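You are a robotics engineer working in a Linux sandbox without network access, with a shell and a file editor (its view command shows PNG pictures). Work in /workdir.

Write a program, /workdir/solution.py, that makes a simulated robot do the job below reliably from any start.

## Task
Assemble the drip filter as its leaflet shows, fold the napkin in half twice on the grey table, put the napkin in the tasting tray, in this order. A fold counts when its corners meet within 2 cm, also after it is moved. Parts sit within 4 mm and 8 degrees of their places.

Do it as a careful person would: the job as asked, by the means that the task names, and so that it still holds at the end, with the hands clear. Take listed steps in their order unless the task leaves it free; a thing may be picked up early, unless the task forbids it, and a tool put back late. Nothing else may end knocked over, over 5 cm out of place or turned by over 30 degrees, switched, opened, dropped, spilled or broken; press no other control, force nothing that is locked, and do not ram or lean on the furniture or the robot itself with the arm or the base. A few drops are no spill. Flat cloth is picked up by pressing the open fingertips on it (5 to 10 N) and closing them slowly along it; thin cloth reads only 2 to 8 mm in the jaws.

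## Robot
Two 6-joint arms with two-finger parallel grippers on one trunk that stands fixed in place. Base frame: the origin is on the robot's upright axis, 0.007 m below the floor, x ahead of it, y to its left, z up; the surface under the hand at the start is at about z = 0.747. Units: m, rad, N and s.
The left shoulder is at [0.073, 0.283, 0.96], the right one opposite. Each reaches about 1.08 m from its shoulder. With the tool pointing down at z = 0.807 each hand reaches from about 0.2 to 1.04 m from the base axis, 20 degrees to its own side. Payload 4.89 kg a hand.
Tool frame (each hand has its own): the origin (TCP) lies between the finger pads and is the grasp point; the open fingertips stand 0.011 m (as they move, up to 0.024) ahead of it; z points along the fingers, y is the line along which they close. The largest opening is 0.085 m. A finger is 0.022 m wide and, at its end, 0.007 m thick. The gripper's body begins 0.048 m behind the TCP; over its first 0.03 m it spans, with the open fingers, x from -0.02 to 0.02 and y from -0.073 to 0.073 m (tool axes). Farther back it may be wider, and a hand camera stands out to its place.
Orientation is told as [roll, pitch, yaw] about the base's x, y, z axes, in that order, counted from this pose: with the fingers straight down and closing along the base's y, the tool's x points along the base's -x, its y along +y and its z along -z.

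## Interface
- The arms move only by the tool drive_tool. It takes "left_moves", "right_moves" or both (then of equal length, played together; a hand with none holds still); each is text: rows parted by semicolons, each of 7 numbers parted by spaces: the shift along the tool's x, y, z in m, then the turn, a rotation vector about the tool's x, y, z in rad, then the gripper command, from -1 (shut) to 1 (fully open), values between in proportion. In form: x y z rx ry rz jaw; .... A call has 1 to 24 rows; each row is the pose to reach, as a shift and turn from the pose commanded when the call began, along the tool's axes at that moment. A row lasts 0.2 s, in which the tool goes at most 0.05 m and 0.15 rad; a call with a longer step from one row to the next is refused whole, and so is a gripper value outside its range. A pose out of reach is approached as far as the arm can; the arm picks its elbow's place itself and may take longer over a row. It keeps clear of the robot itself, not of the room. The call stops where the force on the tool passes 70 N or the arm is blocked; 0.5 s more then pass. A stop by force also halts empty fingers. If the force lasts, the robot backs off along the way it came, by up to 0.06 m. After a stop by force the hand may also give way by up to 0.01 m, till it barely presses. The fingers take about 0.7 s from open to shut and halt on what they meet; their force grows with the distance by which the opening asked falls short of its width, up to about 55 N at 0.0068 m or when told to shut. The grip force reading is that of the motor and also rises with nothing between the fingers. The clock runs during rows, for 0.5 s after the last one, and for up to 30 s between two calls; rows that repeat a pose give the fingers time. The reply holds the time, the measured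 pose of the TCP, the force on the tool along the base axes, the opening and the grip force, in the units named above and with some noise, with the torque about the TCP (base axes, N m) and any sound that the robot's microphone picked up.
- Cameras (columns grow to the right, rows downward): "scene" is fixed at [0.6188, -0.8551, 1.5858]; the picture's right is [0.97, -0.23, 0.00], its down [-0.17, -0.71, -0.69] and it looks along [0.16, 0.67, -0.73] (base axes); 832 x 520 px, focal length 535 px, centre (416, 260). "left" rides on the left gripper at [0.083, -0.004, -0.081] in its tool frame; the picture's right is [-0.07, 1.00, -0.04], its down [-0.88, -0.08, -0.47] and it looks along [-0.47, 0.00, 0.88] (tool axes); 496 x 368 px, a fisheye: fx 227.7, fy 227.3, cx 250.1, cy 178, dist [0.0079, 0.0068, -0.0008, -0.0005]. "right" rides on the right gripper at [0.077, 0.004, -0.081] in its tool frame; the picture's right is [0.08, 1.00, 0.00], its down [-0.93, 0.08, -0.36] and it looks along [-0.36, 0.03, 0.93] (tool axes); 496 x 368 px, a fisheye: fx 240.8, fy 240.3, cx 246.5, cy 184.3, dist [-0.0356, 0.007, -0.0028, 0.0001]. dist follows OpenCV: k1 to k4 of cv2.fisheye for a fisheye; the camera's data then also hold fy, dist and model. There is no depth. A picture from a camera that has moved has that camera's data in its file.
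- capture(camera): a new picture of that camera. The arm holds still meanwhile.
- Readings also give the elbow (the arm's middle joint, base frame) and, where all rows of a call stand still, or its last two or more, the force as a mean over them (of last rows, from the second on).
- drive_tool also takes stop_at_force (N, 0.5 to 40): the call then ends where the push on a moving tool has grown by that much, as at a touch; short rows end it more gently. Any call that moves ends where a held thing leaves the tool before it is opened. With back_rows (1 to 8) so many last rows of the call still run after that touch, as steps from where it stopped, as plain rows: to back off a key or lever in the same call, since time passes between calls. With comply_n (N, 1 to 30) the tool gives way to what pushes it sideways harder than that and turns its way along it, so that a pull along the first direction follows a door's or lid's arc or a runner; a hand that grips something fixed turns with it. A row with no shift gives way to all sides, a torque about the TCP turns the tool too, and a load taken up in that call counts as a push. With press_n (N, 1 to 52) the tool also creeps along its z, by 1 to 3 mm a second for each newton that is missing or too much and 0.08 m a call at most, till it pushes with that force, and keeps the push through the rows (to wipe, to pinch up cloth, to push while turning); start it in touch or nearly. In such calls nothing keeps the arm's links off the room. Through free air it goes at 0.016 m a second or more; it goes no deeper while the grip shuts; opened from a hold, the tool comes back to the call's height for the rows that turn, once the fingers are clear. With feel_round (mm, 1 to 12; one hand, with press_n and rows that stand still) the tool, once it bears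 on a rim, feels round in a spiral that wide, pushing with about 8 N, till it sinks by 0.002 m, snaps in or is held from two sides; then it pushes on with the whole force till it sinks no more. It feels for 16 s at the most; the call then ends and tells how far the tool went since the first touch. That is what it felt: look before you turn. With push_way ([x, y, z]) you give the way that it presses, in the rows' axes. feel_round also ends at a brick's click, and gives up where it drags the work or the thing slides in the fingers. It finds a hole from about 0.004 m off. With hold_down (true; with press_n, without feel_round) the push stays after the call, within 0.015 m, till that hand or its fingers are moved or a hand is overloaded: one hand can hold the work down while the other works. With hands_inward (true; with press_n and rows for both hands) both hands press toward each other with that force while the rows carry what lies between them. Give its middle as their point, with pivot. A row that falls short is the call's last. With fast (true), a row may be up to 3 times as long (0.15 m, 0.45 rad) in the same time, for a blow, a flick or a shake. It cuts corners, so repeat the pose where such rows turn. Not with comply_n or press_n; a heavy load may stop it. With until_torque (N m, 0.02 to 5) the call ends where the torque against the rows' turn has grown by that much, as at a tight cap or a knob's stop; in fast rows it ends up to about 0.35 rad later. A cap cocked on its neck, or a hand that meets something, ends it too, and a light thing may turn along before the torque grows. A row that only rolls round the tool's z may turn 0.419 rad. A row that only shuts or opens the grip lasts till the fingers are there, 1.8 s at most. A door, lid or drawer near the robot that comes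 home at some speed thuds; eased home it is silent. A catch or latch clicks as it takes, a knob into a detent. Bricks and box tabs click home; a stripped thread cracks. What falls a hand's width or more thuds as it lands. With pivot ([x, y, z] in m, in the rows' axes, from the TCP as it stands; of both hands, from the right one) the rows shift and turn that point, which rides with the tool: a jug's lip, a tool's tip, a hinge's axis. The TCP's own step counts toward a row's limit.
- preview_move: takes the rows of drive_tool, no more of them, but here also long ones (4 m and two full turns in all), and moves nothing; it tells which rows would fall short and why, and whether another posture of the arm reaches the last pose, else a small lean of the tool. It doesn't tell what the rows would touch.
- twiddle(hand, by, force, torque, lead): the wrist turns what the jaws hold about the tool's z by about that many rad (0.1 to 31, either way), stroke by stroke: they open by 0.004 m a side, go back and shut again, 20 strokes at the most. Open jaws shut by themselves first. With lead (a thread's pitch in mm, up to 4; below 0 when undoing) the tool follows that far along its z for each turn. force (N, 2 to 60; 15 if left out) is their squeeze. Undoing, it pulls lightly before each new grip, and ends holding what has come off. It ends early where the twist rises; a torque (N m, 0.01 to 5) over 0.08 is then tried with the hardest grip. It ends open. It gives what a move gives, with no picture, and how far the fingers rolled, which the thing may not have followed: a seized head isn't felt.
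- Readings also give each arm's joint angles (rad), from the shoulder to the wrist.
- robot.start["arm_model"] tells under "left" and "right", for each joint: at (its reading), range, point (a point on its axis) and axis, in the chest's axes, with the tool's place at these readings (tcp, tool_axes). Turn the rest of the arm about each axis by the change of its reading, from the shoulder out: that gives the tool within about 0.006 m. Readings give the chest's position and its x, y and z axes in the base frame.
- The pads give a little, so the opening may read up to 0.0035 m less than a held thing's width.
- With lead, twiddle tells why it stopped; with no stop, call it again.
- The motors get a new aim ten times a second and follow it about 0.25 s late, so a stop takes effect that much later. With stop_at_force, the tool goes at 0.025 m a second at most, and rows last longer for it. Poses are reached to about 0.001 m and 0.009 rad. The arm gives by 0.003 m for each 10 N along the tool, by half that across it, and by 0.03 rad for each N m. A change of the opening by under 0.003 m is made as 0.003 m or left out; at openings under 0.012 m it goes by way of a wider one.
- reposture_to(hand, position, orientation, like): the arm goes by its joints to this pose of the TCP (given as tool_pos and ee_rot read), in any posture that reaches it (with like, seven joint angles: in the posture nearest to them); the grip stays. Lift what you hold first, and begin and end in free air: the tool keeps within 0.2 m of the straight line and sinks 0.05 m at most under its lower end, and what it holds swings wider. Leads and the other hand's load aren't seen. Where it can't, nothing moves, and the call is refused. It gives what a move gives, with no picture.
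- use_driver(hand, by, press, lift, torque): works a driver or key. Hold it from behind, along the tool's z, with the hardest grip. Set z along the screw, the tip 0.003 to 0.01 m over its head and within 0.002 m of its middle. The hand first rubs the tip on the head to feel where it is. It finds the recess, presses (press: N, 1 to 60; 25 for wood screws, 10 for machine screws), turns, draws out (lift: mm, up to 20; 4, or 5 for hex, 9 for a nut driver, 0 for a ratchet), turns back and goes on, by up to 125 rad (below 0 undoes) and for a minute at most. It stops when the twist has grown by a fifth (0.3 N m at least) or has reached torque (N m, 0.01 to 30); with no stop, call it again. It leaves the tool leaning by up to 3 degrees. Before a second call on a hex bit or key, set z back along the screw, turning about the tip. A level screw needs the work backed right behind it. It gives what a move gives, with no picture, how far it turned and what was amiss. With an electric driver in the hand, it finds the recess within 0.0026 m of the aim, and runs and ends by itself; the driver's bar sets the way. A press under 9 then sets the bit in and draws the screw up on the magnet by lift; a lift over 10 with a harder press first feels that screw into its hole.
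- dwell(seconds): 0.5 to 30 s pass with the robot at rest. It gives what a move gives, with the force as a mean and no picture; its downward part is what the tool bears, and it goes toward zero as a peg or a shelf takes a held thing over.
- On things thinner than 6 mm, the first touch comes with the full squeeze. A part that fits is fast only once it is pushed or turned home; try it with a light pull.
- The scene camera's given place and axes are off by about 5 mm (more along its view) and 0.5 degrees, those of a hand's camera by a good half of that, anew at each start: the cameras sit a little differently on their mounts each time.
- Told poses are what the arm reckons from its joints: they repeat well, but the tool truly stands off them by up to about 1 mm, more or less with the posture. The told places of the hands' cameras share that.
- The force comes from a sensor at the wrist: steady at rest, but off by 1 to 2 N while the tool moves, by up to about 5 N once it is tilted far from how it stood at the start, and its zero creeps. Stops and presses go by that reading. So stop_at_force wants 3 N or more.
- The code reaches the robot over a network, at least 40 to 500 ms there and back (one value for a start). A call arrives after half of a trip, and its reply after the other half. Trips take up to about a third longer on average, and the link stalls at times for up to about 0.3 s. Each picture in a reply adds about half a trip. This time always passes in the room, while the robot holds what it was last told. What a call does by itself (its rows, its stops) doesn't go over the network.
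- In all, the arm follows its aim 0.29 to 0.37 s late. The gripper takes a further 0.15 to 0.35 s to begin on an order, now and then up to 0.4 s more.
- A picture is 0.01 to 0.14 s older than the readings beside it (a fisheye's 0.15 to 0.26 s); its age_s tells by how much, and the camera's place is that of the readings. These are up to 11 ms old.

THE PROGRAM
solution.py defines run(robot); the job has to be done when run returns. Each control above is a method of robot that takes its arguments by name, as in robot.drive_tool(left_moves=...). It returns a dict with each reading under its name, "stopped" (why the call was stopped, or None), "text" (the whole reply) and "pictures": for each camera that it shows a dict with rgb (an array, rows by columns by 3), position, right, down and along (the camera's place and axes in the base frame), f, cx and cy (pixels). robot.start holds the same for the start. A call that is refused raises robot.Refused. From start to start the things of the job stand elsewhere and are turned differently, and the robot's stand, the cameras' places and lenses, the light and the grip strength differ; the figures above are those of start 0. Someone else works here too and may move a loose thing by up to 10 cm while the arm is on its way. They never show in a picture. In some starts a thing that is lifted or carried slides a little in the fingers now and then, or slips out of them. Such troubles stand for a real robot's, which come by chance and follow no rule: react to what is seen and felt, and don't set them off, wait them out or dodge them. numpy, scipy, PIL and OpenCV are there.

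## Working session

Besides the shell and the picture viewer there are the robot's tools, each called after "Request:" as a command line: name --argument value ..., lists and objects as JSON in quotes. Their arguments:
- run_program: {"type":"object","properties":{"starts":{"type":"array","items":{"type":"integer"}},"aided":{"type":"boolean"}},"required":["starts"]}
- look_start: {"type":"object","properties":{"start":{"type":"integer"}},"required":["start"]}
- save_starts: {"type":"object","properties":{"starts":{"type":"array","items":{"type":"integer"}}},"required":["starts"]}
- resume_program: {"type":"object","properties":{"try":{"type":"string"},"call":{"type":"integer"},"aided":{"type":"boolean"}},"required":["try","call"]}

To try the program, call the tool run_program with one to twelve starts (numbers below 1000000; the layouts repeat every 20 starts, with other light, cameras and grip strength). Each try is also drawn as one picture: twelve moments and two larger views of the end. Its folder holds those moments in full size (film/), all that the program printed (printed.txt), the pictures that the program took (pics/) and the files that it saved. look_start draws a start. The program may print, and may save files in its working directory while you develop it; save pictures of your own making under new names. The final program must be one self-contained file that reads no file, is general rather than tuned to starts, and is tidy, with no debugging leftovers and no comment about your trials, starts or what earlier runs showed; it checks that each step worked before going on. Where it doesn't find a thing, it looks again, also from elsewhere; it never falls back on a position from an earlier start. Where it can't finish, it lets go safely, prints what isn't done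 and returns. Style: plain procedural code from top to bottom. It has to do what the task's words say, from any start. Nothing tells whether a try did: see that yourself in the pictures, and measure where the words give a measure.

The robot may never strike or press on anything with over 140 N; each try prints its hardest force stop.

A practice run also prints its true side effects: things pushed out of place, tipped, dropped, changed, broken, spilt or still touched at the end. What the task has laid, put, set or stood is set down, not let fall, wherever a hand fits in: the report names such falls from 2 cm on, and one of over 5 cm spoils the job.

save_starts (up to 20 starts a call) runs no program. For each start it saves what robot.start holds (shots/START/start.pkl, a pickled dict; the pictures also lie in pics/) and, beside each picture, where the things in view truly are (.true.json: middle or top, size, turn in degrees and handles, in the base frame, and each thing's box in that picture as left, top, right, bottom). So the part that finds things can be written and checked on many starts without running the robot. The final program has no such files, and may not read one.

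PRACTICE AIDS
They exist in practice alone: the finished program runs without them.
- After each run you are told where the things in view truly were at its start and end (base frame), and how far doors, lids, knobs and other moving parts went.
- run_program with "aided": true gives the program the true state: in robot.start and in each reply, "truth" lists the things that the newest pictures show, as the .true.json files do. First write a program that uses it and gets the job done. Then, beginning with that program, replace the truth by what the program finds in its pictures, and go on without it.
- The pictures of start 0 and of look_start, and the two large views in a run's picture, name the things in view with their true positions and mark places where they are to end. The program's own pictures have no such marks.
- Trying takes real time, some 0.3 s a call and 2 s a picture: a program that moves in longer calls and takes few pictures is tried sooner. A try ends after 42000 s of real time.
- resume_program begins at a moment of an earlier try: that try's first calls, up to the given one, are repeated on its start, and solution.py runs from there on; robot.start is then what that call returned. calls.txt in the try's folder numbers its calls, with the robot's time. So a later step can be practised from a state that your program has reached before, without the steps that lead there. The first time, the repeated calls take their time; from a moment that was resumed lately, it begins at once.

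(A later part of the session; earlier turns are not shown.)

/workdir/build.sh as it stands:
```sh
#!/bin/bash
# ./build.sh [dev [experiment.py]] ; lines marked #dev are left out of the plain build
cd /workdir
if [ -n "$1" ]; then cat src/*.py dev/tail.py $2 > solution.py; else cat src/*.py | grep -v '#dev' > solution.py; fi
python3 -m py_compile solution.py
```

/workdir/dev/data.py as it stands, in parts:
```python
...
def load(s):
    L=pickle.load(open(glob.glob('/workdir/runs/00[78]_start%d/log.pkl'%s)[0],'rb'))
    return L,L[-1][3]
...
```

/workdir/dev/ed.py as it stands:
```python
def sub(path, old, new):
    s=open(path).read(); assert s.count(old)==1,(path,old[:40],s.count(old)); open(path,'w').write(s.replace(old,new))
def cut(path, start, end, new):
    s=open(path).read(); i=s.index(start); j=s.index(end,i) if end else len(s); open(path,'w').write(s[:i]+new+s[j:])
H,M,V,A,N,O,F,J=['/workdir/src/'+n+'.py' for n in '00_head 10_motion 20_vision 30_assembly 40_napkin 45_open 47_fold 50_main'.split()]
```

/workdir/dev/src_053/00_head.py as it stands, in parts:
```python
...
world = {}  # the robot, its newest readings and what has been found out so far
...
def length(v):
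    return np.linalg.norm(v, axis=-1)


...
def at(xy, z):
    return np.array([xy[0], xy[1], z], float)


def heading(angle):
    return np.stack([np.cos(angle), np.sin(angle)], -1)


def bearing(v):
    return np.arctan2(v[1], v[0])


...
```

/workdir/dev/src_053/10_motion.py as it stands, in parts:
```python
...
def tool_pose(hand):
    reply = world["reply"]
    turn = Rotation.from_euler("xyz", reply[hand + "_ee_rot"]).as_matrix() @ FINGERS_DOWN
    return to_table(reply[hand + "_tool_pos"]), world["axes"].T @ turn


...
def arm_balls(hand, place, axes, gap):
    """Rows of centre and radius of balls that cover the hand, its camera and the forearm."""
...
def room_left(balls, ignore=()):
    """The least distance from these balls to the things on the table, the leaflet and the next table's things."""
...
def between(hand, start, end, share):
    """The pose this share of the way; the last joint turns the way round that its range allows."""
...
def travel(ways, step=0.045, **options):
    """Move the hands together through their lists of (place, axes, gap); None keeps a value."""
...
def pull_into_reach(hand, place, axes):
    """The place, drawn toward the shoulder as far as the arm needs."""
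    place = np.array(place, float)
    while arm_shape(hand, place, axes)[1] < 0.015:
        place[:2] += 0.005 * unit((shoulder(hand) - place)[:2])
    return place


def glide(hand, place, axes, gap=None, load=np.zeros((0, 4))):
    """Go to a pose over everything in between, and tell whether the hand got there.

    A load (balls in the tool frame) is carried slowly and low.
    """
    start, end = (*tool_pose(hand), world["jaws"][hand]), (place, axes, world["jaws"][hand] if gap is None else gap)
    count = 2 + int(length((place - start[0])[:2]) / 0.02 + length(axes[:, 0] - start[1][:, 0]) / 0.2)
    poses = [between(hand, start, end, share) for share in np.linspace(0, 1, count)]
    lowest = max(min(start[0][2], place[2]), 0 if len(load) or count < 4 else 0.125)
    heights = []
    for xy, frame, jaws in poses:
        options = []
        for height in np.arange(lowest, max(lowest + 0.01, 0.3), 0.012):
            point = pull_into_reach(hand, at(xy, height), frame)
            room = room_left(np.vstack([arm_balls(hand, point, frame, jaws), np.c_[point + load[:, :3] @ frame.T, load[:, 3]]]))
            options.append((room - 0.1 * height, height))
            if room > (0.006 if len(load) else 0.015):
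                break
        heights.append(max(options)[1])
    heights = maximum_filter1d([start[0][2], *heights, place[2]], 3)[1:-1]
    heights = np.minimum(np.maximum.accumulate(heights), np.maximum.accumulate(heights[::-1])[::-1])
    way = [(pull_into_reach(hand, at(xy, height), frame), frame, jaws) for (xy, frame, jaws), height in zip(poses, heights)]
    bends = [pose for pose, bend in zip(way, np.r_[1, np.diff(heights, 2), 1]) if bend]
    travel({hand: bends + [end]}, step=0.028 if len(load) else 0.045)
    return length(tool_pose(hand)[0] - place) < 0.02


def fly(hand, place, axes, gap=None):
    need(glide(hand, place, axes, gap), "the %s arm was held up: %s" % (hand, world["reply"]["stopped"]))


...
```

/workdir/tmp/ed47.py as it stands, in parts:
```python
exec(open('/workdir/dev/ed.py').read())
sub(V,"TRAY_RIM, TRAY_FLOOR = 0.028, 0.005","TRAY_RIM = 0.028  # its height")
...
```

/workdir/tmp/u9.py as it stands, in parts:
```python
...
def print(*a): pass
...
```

View /workdir/tmp/a.png

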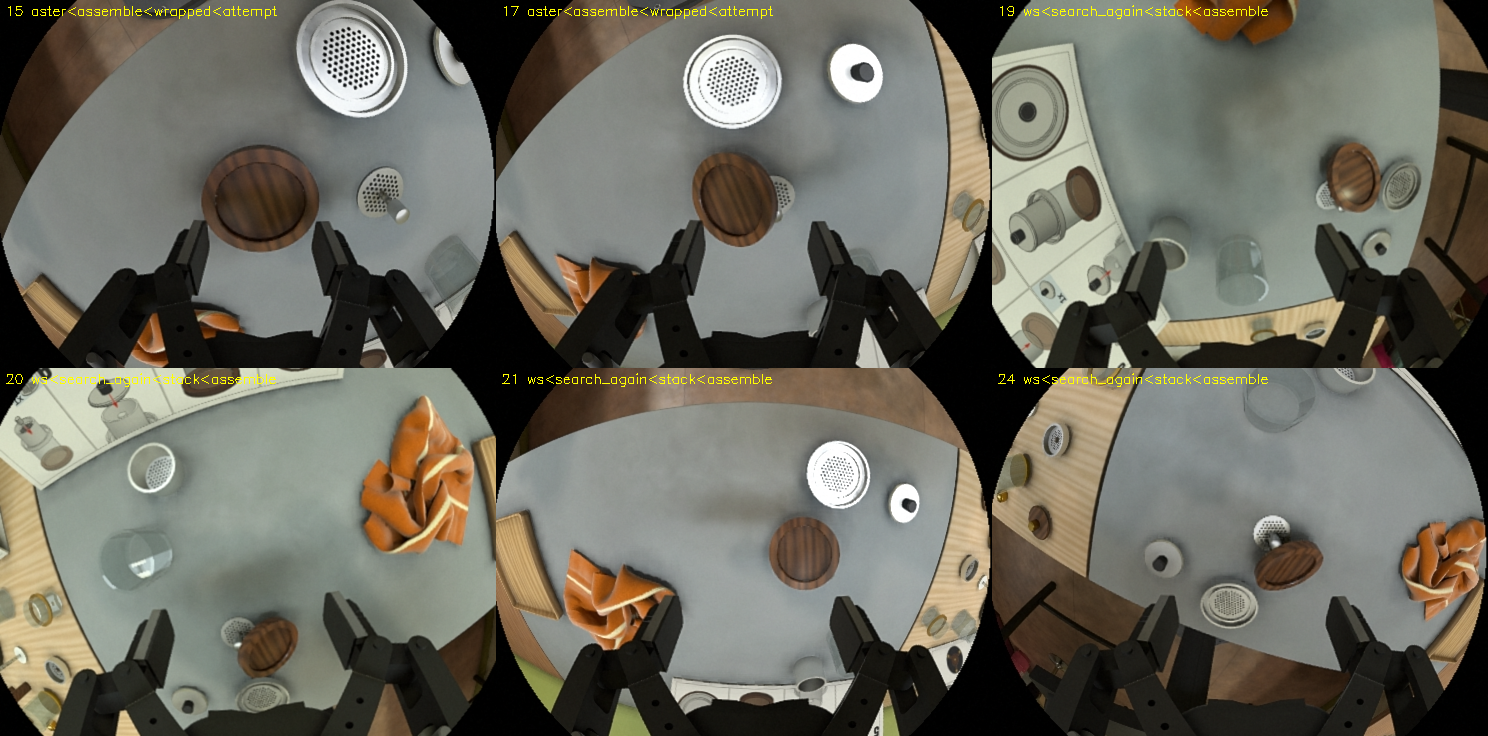

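```bash
cd /workdir && cat src/20_vision.py
```

```text
# ---------------------------------------------------------------- pictures

def look(hand):
    """A picture from this hand's camera, with the hand's pose, all in the base frame."""
    picture = dict(world["robot"].capture(camera=hand)["pictures"][hand])
    place, axes = tool_pose(hand)
    picture.update(hand=hand, tcp=world["origin"] + world["axes"] @ place, tool=world["axes"] @ axes,
                   gap=finger_gap(hand), log=np.log(picture["rgb"].astype(np.float32) + 8))
    return picture


def camera_pose(picture):
    """The camera's place and axes, with the error of its mount taken out."""
    mount = world["mounts"][picture["hand"]]
    axes = world["axes"].T @ np.stack([picture["right"], picture["down"], picture["along"]], 1)
    return to_table(picture["position"]) + axes @ mount[:3], axes @ Rotation.from_rotvec(mount[3:]).as_matrix()


def project(picture, points):
    place, axes = camera_pose(picture)
    local = (points - place) @ axes
    off_axis = np.maximum(length(local[..., :2]), 1e-9)
    angle = np.arctan2(off_axis, local[..., 2])
    bent = angle * np.polyval([*picture["dist"][::-1], 1.0], angle ** 2)
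    return local[..., :2] * (bent / off_axis)[..., None] * (picture["f"], picture["fy"]) + (picture["cx"], picture["cy"])


def in_view(picture, points):
    """Which points lie inside the picture and aren't hidden by the camera's own gripper."""
    rows, columns = picture["rgb"].shape[:2]
    off = project(picture, points) - (columns / 2, rows / 2)
    seen = (abs(off[..., 0]) < columns / 2 - 3) & (abs(off[..., 1]) < rows / 2 - 3) & (length(off) < 0.49 * columns)
    tcp, tool = to_table(picture["tcp"]), world["axes"].T @ picture["tool"]
    eye, local = (camera_pose(picture)[0] - tcp) @ tool, (points - tcp) @ tool
    for face in (0.014, 0.0, -0.014):
        share = (eye[0] - face) / np.maximum(eye[0] - local[..., 0], 1e-6)
        y, z = (eye[k] + share * (local[..., k] - eye[k]) for k in (1, 2))
        behind = tips_ahead(picture["gap"]) + 0.003 - z
        outward = abs(y) - picture["gap"] / 2
        seen &= ~((share < 1) & (behind > 0) & (outward < np.minimum(0.012 + 0.6 * behind, 0.05))
                  & ((outward > -0.004) | (behind > 0.05)))
    return seen


def sample(image, pixels):
    flat = pixels.reshape(-1, pixels.shape[-2], 2).astype(np.float32)
    values = cv2.remap(image, flat[..., 0], flat[..., 1], cv2.INTER_LINEAR, borderMode=cv2.BORDER_REPLICATE)
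    return values.reshape(pixels.shape[:-1] + image.shape[2:])


def level_grid(low, high, step, z=0.0):
    """Points of a level rectangle; rows run along x, columns along y."""
    x, y = np.meshgrid(np.arange(low[0], high[0], step), np.arange(low[1], high[1], step), indexing="ij")
    return np.stack([x, y, np.full_like(x, z)], -1)


def plan_view(picture, grid):
    """The logarithm of the colour at the points of a level grid, and which of them are seen."""
    rows, columns = grid.shape[:2]
    step = grid[1, 0, 0] - grid[0, 0, 0]
    sparse = level_grid(grid[0, 0] - 2.5 * step, grid[-1, -1] + 8 * step, 4 * step, grid[0, 0, 2])
    layers = np.dstack([project(picture, sparse), in_view(picture, sparse)]).astype(np.float32)
    layers = cv2.resize(layers, None, fx=4, fy=4)[4:4 + rows, 4:4 + columns]
    return sample(picture["log"], layers[..., :2]), layers[..., 2] > 0.8


def blur(image, sigma):
    return cv2.GaussianBlur(image.astype(np.float32), (0, 0), sigma)


def best_line(evidence, grid, angles, low, high):
    """Direction of the normal and distance from the origin of the line that gathers the most evidence."""
    xy, weights = grid[evidence != 0][:, :2], evidence[evidence != 0]
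    bins = int((high - low) / 0.001)
    votes = np.array([np.histogram(xy @ heading(a), bins, (low, high), weights=weights)[0] for a in angles])
    votes = cv2.GaussianBlur(votes, (0, 1), 2.5)
    i, j = np.unravel_index(votes.argmax(), votes.shape)
    return angles[i], low + (j + 0.5) * (high - low) / bins, votes[i, j] * (grid[1, 0, 0] - grid[0, 0, 0]) ** 2 / 0.001


# ---------------------------------------------------------------- the grey table and the leaflet

def fit_table(pictures):
    """Put the frame on the corner between the front edge and the dark seam to the next table."""
    world["origin"], world["axes"] = at((0, 0), world["origin"][2]), np.eye(3)
    grid = level_grid((0.35, -0.55), (1.1, 0.75), 0.002)
    views = [plan_view(picture, grid) for picture in pictures]
    rise = sum(seen * np.clip(np.gradient(blur(view[..., 2], 1.0), axis=0), -0.12, 0.12) / 0.12 for view, seen in views)
    yaw, front, edge = best_line(rise * (grid[..., 1] < 0.1), grid, np.arange(-0.5, 0.5, 0.003), 0.35, 0.85)
    depth = grid[..., :2] @ heading(yaw) - front
    dark = sum(seen * np.clip(cv2.morphologyEx(blur(view[..., 1], 0.7), cv2.MORPH_BLACKHAT, np.ones((1, 11))) - 0.08, 0, 0.25)
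               for view, seen in views) / 0.25
    _, side, seam = best_line(dark * (depth > 0.01) * (depth < 0.38), grid,
                              yaw + np.pi / 2 + np.arange(-0.002, 0.0021, 0.002), -0.1, 0.65)
    world["axes"] = Rotation.from_euler("z", yaw).as_matrix()
    world["origin"] = world["origin"] + world["axes"] @ (front, side - 0.003, 0)
    return min(edge, seam) > 0.0004


def find_leaflet(pictures):
    """The leaflet's foot: the first long step up in brightness behind the working area."""
    grid = level_grid((0.3, -0.6), (0.6, -0.02), 0.002)
    rise = np.zeros(grid.shape[:2])
    for picture in pictures:
        view, seen = plan_view(picture, grid)
        red = cv2.morphologyEx(blur(view[..., 0], 0.7), cv2.MORPH_CLOSE, np.ones((7, 1)))
        rise += seen * np.clip(np.gradient(red, axis=0), -0.05, 0.05)
    angle, distance, _ = best_line(rise, grid - (0, -0.3, 0), np.arange(-0.3, 0.3, 0.005), 0.33, 0.57)
    world["leaflet"] = (heading(angle) * distance + (0, -0.3), heading(angle))


# ---------------------------------------------------------------- the napkin and the tray by their colours

TRAY_RIM = 0.028  # its height


def tint_view(picture, grid):
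    """A plan view in which the grey table's colour is zero, and what of it is seen."""
    view, seen = plan_view(picture, level_grid((0.01, -0.94), (0.5, -0.01), 0.006))
    warmth = view[seen] @ (1, 0, -1)
    grey = np.median(view[seen][warmth < np.percentile(warmth, 25) + 0.06], 0)
    view, seen = plan_view(picture, grid)
    return view - grey, seen


def largest_patch(mask):
    """The largest connected patch of a mask, with its holes filled."""
    outlines = cv2.findContours(np.uint8(mask), cv2.RETR_EXTERNAL, cv2.CHAIN_APPROX_NONE)[0]
    patch = np.zeros(mask.shape, np.uint8)
    if outlines:
        cv2.drawContours(patch, [max(outlines, key=cv2.contourArea)], 0, 1, -1)
    return patch > 0


def morph(mask, operation, size):
    return cv2.morphologyEx(np.uint8(mask), operation, cv2.getStructuringElement(cv2.MORPH_ELLIPSE, (size, size))) > 0


def note_patch(name, points, top):
    """Enter a flat thing among the obstacles as a set of small cylinders."""
    cells = np.unique(np.round(points[:, :2] / 0.02), axis=0) * 0.02
    world["things"][name] = (cells[:, None], 0.008, top)


def find_heap(pictures):
    """Note where the crumpled napkin lies."""
    grid = level_grid((0.0, -0.75), (0.5, -0.2), 0.002, 0.01)
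    views = [tint_view(picture, grid) for picture in pictures]
    votes = sum(seen * np.sign(view @ (1, -1, 0) - 0.38) for view, seen in views)
    heap = largest_patch(morph(morph(votes > 0, cv2.MORPH_CLOSE, 9), cv2.MORPH_OPEN, 9))
    need(heap.sum() > 1500, "the napkin isn't to be seen")
    note_patch("napkin", grid[heap], 0.04)


def tray_margin(points):
    """How far inside the tray's outline these points lie."""
    middle, yaw, size = world["tray"]
    return size / 2 - abs((points - middle) @ heading(yaw + np.array([0, np.pi / 2])).T).max(-1)


def find_tray(picture):
    """Note the middle, yaw and size of the tray's rim, in a picture from above it. Tells whether it was found."""
    grid = level_grid((-0.02, -0.95), (0.5, -0.55), 0.001, TRAY_RIM)
    view, seen = tint_view(picture, grid)
    view = blur(view, 1.0)
    eye = camera_pose(picture)[0]
    beyond = eye + (grid - eye) * eye[2] / (eye[2] - TRAY_RIM)
    cloth = morph(morph(view @ (1, -1, 0) > world["wood"] + 0.2, cv2.MORPH_OPEN, 15), cv2.MORPH_DILATE, 15)
    cloth &= tray_margin(grid[..., :2]) < 0
    wood = seen & (view @ (1, 0, -1) > 0.16) & ~cloth & (beyond[..., 0] > 0.004) & (beyond[..., 1] > -0.943)
    points = grid[largest_patch(morph(wood, cv2.MORPH_OPEN, 21))]
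    if len(points) < 20000:
        return False
    middle, size, angle = cv2.minAreaRect(np.float32(points[:, :2]))
    if max(size) > 1.15 * min(size):
        return False
    world["tray"] = (np.array(middle), wrap(4 * np.radians(angle)) / 4, min(size))
    note_patch("tray", points[tray_margin(points[:, :2]) < 0.01], TRAY_RIM)
    return True


def wood_redness(picture):
    """How red the empty tray is, to tell the napkin from it later."""
    middle = world["tray"][0]
    return np.median(tint_view(picture, level_grid(middle - 0.08, middle + 0.08, 0.002))[0] @ (1, -1, 0))


# ---------------------------------------------------------------- finding the filter's parts

# In the leaflet's order, at the kit's nominal size: outer radius, height, height of the foot in the
# finished stack, and the circular edges (radius, height) by which each part is known.
PARTS = {
    "coaster": dict(radius=0.043, height=0.013, foot=0.0, edges=[(0.043, 0.0122), (0.0337, 0.0112)]),
    "glass": dict(radius=0.032, height=0.078, foot=0.006,
                  edges=[(0.032, 0.078), (0.0285, 0.078), (0.032, 0.001), (0.032, 0.0135)]),
    "plate": dict(radius=0.040, height=0.017, foot=0.0775, edges=[(0.040, 0.0163), (0.037, 0.0163), (0.0295, 0.0105)]),
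    "cup": dict(radius=0.0275, height=0.050, foot=0.0852, edges=[(0.0277, 0.050), (0.0243, 0.050)]),
    "press": dict(radius=0.023, height=0.040, foot=0.087, edges=[(0.0232, 0.003), (0.0062, 0.039)]),
    "lid": dict(radius=0.029, height=0.028, foot=0.129, edges=[(0.0275, 0.0103), (0.029, 0.008), (0.0086, 0.026)]),
}
ROUND = np.c_[heading(np.linspace(0, 2 * np.pi, 72, endpoint=False)), np.zeros(72)]


def edge_field(picture, grid):
    """Edge directions as doubled angles, with a strength that levels off just above the picture's grain."""
    view, seen = plan_view(picture, grid)
    dx, dy = np.gradient(blur(view, 0.8), axis=(0, 1))
    power = (dx ** 2 + dy ** 2).sum(-1)
    weight = seen / (power + (3 * np.median(power[seen]) if seen.any() else 0) + 1e-6)
    return np.float32((dx ** 2 - dy ** 2).sum(-1) * weight), np.float32((2 * dx * dy).sum(-1) * weight), np.float32(seen)


def part_score(picture, name, grid, scale):
    """Maps of how well the part's edges show (0 to 1) if it stood at each grid point, and how much of it is in view."""
    step = grid[1, 0, 0] - grid[0, 0, 0]
    matches, shares = [], []
    for radius, height in np.array(PARTS[name]["edges"]) * scale:
        cosine, sine, seen = edge_field(picture, grid + UP * height)
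        span = int(radius / step) + 3
        x, y = np.mgrid[-span:span + 1, -span:span + 1]
        ring = np.exp(-(np.hypot(x, y) - radius / step) ** 2 / 0.5)
        ring, twice = ring / ring.sum(), 2 * np.arctan2(y, x)
        shares.append(cv2.filter2D(seen, -1, ring))
        match = cv2.filter2D(cosine, -1, ring * np.cos(twice)) + cv2.filter2D(sine, -1, ring * np.sin(twice))
        matches.append(np.maximum(match, 0) / np.maximum(shares[-1], 0.45))
    return np.exp(np.mean(np.log(np.array(matches) + 0.1), 0)) - 0.1, np.mean(shares, 0)


def tint_share(pictures, grid, mix, least, most):
    """In what share of the views a mix of the colour channels lies this far above the table's."""
    total, weight = 0.0, 0.2
    for picture in pictures:
        view, seen = plan_view(picture, grid + 0.012 * UP)
        if seen.any():
            tint = blur(view @ mix, 2.5)
            tint -= np.median(tint[seen])
            total, weight = total + (seen & (tint > least) & (tint < most)), weight + seen
    return blur(total / weight, 0.015 / (grid[1, 0, 0] - grid[0, 0, 0]))


def joint_score(pictures, name, grid, scale):
    """The part's score over several views, which may disagree by a few millimetres."""
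    total, weight = 0.0, 0.3
    for picture in pictures:
        score, share = part_score(picture, name, grid, scale)
        total, weight = total + cv2.dilate(score, np.ones((3, 3))) * share ** 2, weight + share ** 2
    score = blur(total / weight, 0.8)
    if name == "glass":
        return score * tint_share(pictures, grid, (-1.3, 2, -0.7), 0.035, 0.3)
    red = tint_share(pictures, grid, (1, -1, 0), 0.12, np.inf)
    return score * ((red > 0.4) == (name == "coaster"))


def edge_strength(pictures, name, feet, scale=None):
    """For each of these places of the part's foot, the contrast across its edges."""
    edges = np.array(PARTS[name]["edges"]) * (scale or world["scale"])
    rings = edges[:, 0, None, None] * ROUND + edges[:, 1, None, None] * UP
    total = np.zeros(len(feet))
    for picture in pictures:
        pixels = project(picture, feet[:, None, None] + rings)
        normal = unit(np.roll(pixels, 1, 2) - np.roll(pixels, -1, 2))[..., ::-1] * (0.6, -0.6)
        contrast = length(sample(picture["log"], pixels + normal) - sample(picture["log"], pixels - normal))
        total += (np.sqrt(contrast) * in_view(picture, feet.mean(0) + rings) * edges[:, :1]).sum((1, 2))
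    return total


def refine(pictures, name, foot, span=0.003):
    """The best place of the part's foot near this one, at the same height."""
    for step in (span / 5, span / 20):
        feet = foot + level_grid((-5, -5), (5.5, 5.5), 1).reshape(-1, 3) * step
        foot = feet[edge_strength(pictures, name, feet).argmax()]
    return foot


def spot(picture, name, near, within):
    """Where the part stands, if within this distance of a place, and how well it shows there."""
    reach = within + 1.3 * PARTS[name]["radius"]
    grid = level_grid(near[:2] - reach, near[:2] + reach, 0.0008, near[2])
    score = part_score(picture, name, grid, world["scale"])[0] * (length(grid - near) <= within)
    return refine([picture], name, grid.reshape(-1, 3)[score.argmax()], 0.002), score.max()


def search_area():
    """A grid over the table's left part, and where on it a part can stand."""
    grid = level_grid((-0.03, -0.62), (0.54, 0.05), 0.0012)
    foot, inward = world["leaflet"]
    return grid, (grid[..., 0] > 0.005) & (grid[..., 1] < 0) & ((grid[..., :2] - foot) @ inward < -0.015)


def kit_scale(pictures):
    """The size of this kit, from the coaster: the round, red-brown thing."""
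    grid, free = search_area()
    score = sum(joint_score(pictures, "coaster", grid[::2, ::2], scale) for scale in (0.95, 1.05))
    near = grid[::2, ::2].reshape(-1, 3)[(score * free[::2, ::2]).argmax()]
    grid = level_grid(near[:2] - 0.06, near[:2] + 0.06, 0.001)
    return max(np.arange(0.86, 1.16, 0.01),
               key=lambda scale: sum(part_score(picture, "coaster", grid, scale)[0].max() for picture in pictures))


def find_parts(pictures, names):
    """Give each of these parts its own place on the table, the clearest first; also tell how well each shows."""
    grid, free = search_area()
    if "coaster" not in names:
        free &= length(grid - world["feet"]["coaster"]) > 0.055
    maps = {name: joint_score(pictures, name, grid, world["scale"]) * free for name in names}
    feet, scores = {}, {}
    while maps:
        name = max(maps, key=lambda n: maps[n].max())
        score = maps.pop(name)
        feet[name], scores[name] = grid.reshape(-1, 3)[score.argmax()], score.max()
        for rival in maps:
            maps[rival] *= length(grid - feet[name]) > 0.9 * (PARTS[name]["radius"] + PARTS[rival]["radius"])
    return feet, scores


def stack_shift(pictures):
    """How far the stack has been moved as a whole."""
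    near = world["feet"]["coaster"]
    grid = level_grid(near - 0.16, near + 0.16, 0.0012)
    score = sum(part_score(picture, name, grid + UP * world["feet"][name][2], world["scale"])[0]
                for picture in pictures for name in world["stacked"])
    return grid.reshape(-1, 3)[blur(score, 1.0).argmax()] - near


def calibrate(pictures, feet):
    """Fit the cameras' mounts and the kit's scale so that all views agree on where the parts stand."""
    names = list(feet)
    for span in (0.007, 0.002):
        sights = []
        for picture in pictures:
            for i, name in enumerate(names):
                rim = UP * PARTS[name]["edges"][0][1] * world["scale"]
                ray = feet[name] + rim - camera_pose(picture)[0]
                if unit(ray)[2] < -0.55 and in_view(picture, feet[name] + rim + PARTS[name]["radius"] * ROUND).mean() > 0.8:
                    sights.append((picture, i, rim, project(picture, refine([picture], name, feet[name], span) + rim)))

        def misfit(values):
            world["mounts"] = dict(zip(HANDS, values[:12].reshape(2, 6)))
            errors = [project(picture, at(values[12 + 2 * i:], 0) + rim) - pixel for picture, i, rim, pixel in sights]
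            return np.concatenate(errors + [values[:12] / np.tile([0.008] * 3 + [0.016] * 3, 2)])

        guess = np.concatenate([world["mounts"][hand] for hand in HANDS] + [feet[name][:2] for name in names])
        values = least_squares(misfit, guess, loss="soft_l1", f_scale=0.4, x_scale=0.001).x
        misfit(values)
        feet = {name: at(values[12 + 2 * i:], 0) for i, name in enumerate(names)}
        world["scale"] = max(world["scale"] + np.arange(-0.03, 0.03, 0.003),
                             key=lambda s: sum(edge_strength(pictures, n, feet[n][None], s)[0] for n in names))
    return feet
```

```bash
cd /workdir && cp -r src dev/src_056 && cat > tmp/e.py <<'EOF'
exec(open('dev/ed.py').read())
s=open(M).read()
a=s.index('def glide(hand, place'); b=s.index('def fly(hand')
new='''def route(hand, start, end, load, bow):
    """Poses that pass over everything between two poses, on a line that is bowed sideways by so much."""
    chord = (end[0] - start[0])[:2]
    shares = np.linspace(0, 1, 2 + int(np.hypot(length(chord), 3 * bow) / 0.02 + length(end[1][:, 0] - start[1][:, 0]) / 0.2))
    swerves = bow * np.sin(np.pi * shares)[:, None] * heading(bearing(chord) + np.pi / 2)
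    poses = [between(hand, start, end, share) for share in shares]
    poses = [(place[:2] + swerve, frame, jaws) for (place, frame, jaws), swerve in zip(poses, swerves)]
    lowest = max(min(start[0][2], end[0][2]), 0 if len(load) or len(poses) < 4 else 0.125)
    heights = []
    for xy, frame, jaws in poses:
        options = []
        for height in np.arange(lowest, max(lowest + 0.01, 0.3), 0.012):
            point = pull_into_reach(hand, at(xy, height), frame)
            room = room_left(np.vstack([arm_balls(hand, point, frame, jaws), np.c_[point + load[:, :3] @ frame.T, load[:, 3]]]))
            options.append((room - 0.1 * height, height))
            if room > (0.006 if len(load) else 0.015):
                break
        heights.append(max(options)[1])
    heights = maximum_filter1d([start[0][2], *heights, end[0][2]], 3)[1:-1]
    heights = np.minimum(np.maximum.accumulate(heights), np.maximum.accumulate(heights[::-1])[::-1])
    way = [(pull_into_reach(hand, at(xy, height), frame), frame, jaws) for (xy, frame, jaws), height in zip(poses, heights)]
    return [pose for pose, bend in zip(way, np.r_[1, np.diff(heights, 2), 1]) if bend or bow]


def peril(way, load):
    """How high and far a way takes the load, and how far it takes it out toward the table's edges."""
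    middles = np.array([place + frame @ load[:, :3].mean(0) for place, frame, _ in way])
    outside = np.maximum(0.05 - middles[:, 0], 0) + np.maximum(0.05 + middles[:, 1], 0)
    risks = middles[:, 2] + 5 * outside
    return (risks[1:] + risks[:-1]) @ length(np.diff(middles, axis=0))


def glide(hand, place, axes, gap=None, load=np.zeros((0, 4))):
    """Go to a pose over everything in between, and tell whether the hand got there.

    A load (balls in the tool frame) is carried slowly and low, round other things rather than over them.
    """
    start, end = (*tool_pose(hand), world["jaws"][hand]), (place, axes, world["jaws"][hand] if gap is None else gap)
    way = route(hand, start, end, load, 0.0)
    if len(load):
        ways = [way] + [route(hand, start, end, load, bow) for bow in (0.03, -0.03, 0.06, -0.06, 0.1, -0.1)]
        way = min(ways, key=lambda poses: peril(poses, load))
        print("peril", [round(1e4 * peril(poses, load)) for poses in ways])  #dev
    travel({hand: way + [end]}, step=0.028 if len(load) else 0.045)
    return length(tool_pose(hand)[0] - place) < 0.02


'''
open(M,'w').write(s[:a]+new+s[b:])
EOF
python3 tmp/e.py && grep -n "load" src/4*.py src/30*.py | head -20; cat dev/mock.py | head -80; cat dev/e21.py
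```

```text
src/30_assembly.py:259:    load = np.c_[(PARTS[name]["radius"] * world["scale"] * ROUND[::9] - offset) @ axes, np.full(8, 0.004)]
src/30_assembly.py:264:        glide(hand, target + offset + UP * (0.07 if name == "press" and target[2] else 0.02), axes, load=load)
src/30_assembly.py:272:        glide(hand, target + offset + 0.02 * UP, axes, load=load)
# kinematic stand-in for the robot: exec after dev/off.py, then mock(logged_entry); .worst = least room to things / between arms / spare reach
class Mock:
    class Refused(Exception): pass
    def __init__(s,loud):
        s.r={'stopped':None}; s.floor=0.0015; s.loud=loud; s.worst=dict(room=(1,''),arms=(1,''),spare=(1,'')); s.rows=0
        for h in HANDS: s.r.update({h+'_tool_pos':np.array([.46,.483*SIDE[h],1.06]),h+'_ee_rot':[0,0,0],h+'_finger_gap':.085})
    def drive_tool(s,**k):
        s.r=dict(s.r); f=sys._getframe(2); balls={}
        while f.f_code.co_name in('travel','move','glide','fly','carry_edge'): f=f.f_back
        who=f.f_code.co_name
        for h in HANDS:
            balls[h]=[arm_balls(h,*tool_pose(h),finger_gap(h))]*25
            if h+'_moves' not in k: continue
            rows=np.array([r.split() for r in k[h+'_moves'].split(';')],float); assert len(rows)<=24
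            R0=Rotation.from_euler('xyz',s.r[h+'_ee_rot']).as_matrix()@FINGERS_DOWN; p0=s.r[h+'_tool_pos']
            full=np.vstack([np.zeros(7),rows]); rot=Rotation.from_rotvec(full[:,3:6])
            assert length(np.diff(full[:,:3],axis=0)).max()<=.05 and (rot[:-1].inv()*rot[1:]).magnitude().max()<=.15,'long row '+who
            poses=[(to_table(p0+R0@r[:3]),world['axes'].T@R0@q.as_matrix(),(r[6]+1)*.0425) for r,q in zip(full,rot)]
            balls[h]=[arm_balls(h,*p) for p in poses]
            for key,v in (('room',min(map(room_left,balls[h]))),('spare',min(arm_shape(h,*p[:2])[1] for p in poses))): s.worst[key]=min(s.worst[key],(round(float(v),3),who+h[0]))
            s.r.update({h+'_tool_pos':p0+R0@rows[-1,:3],h+'_ee_rot':Rotation.from_matrix(R0@rot[-1].as_matrix()@FINGERS_DOWN).as_euler('xyz'),h+'_finger_gap':max((rows[-1,6]+1)*.0425,s.floor)})
            if s.loud: sys.stdout.write('   %s %s %d %s\n'%(who,h[0],len(rows),np.round(to_table(s.r[h+'_tool_pos']),3)))
        s.rows+=len(rows)
        s.worst['arms']=min(s.worst['arms'],(round(float(min(map(room_between,*balls.values()))),3),who))
        return s.r
def mock(l,loud=False):
    use(l); world['robot']=Mock(loud); world['reply']=world['robot'].r; world['jaws']={h:.085 for h in HANDS}; world['pinched']=[]
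def snap(*a): pass

def serve_napkin():
    pass
```

```bash
cd /workdir && ./build.sh dev dev/e21.py
```

```text
(no output)
```

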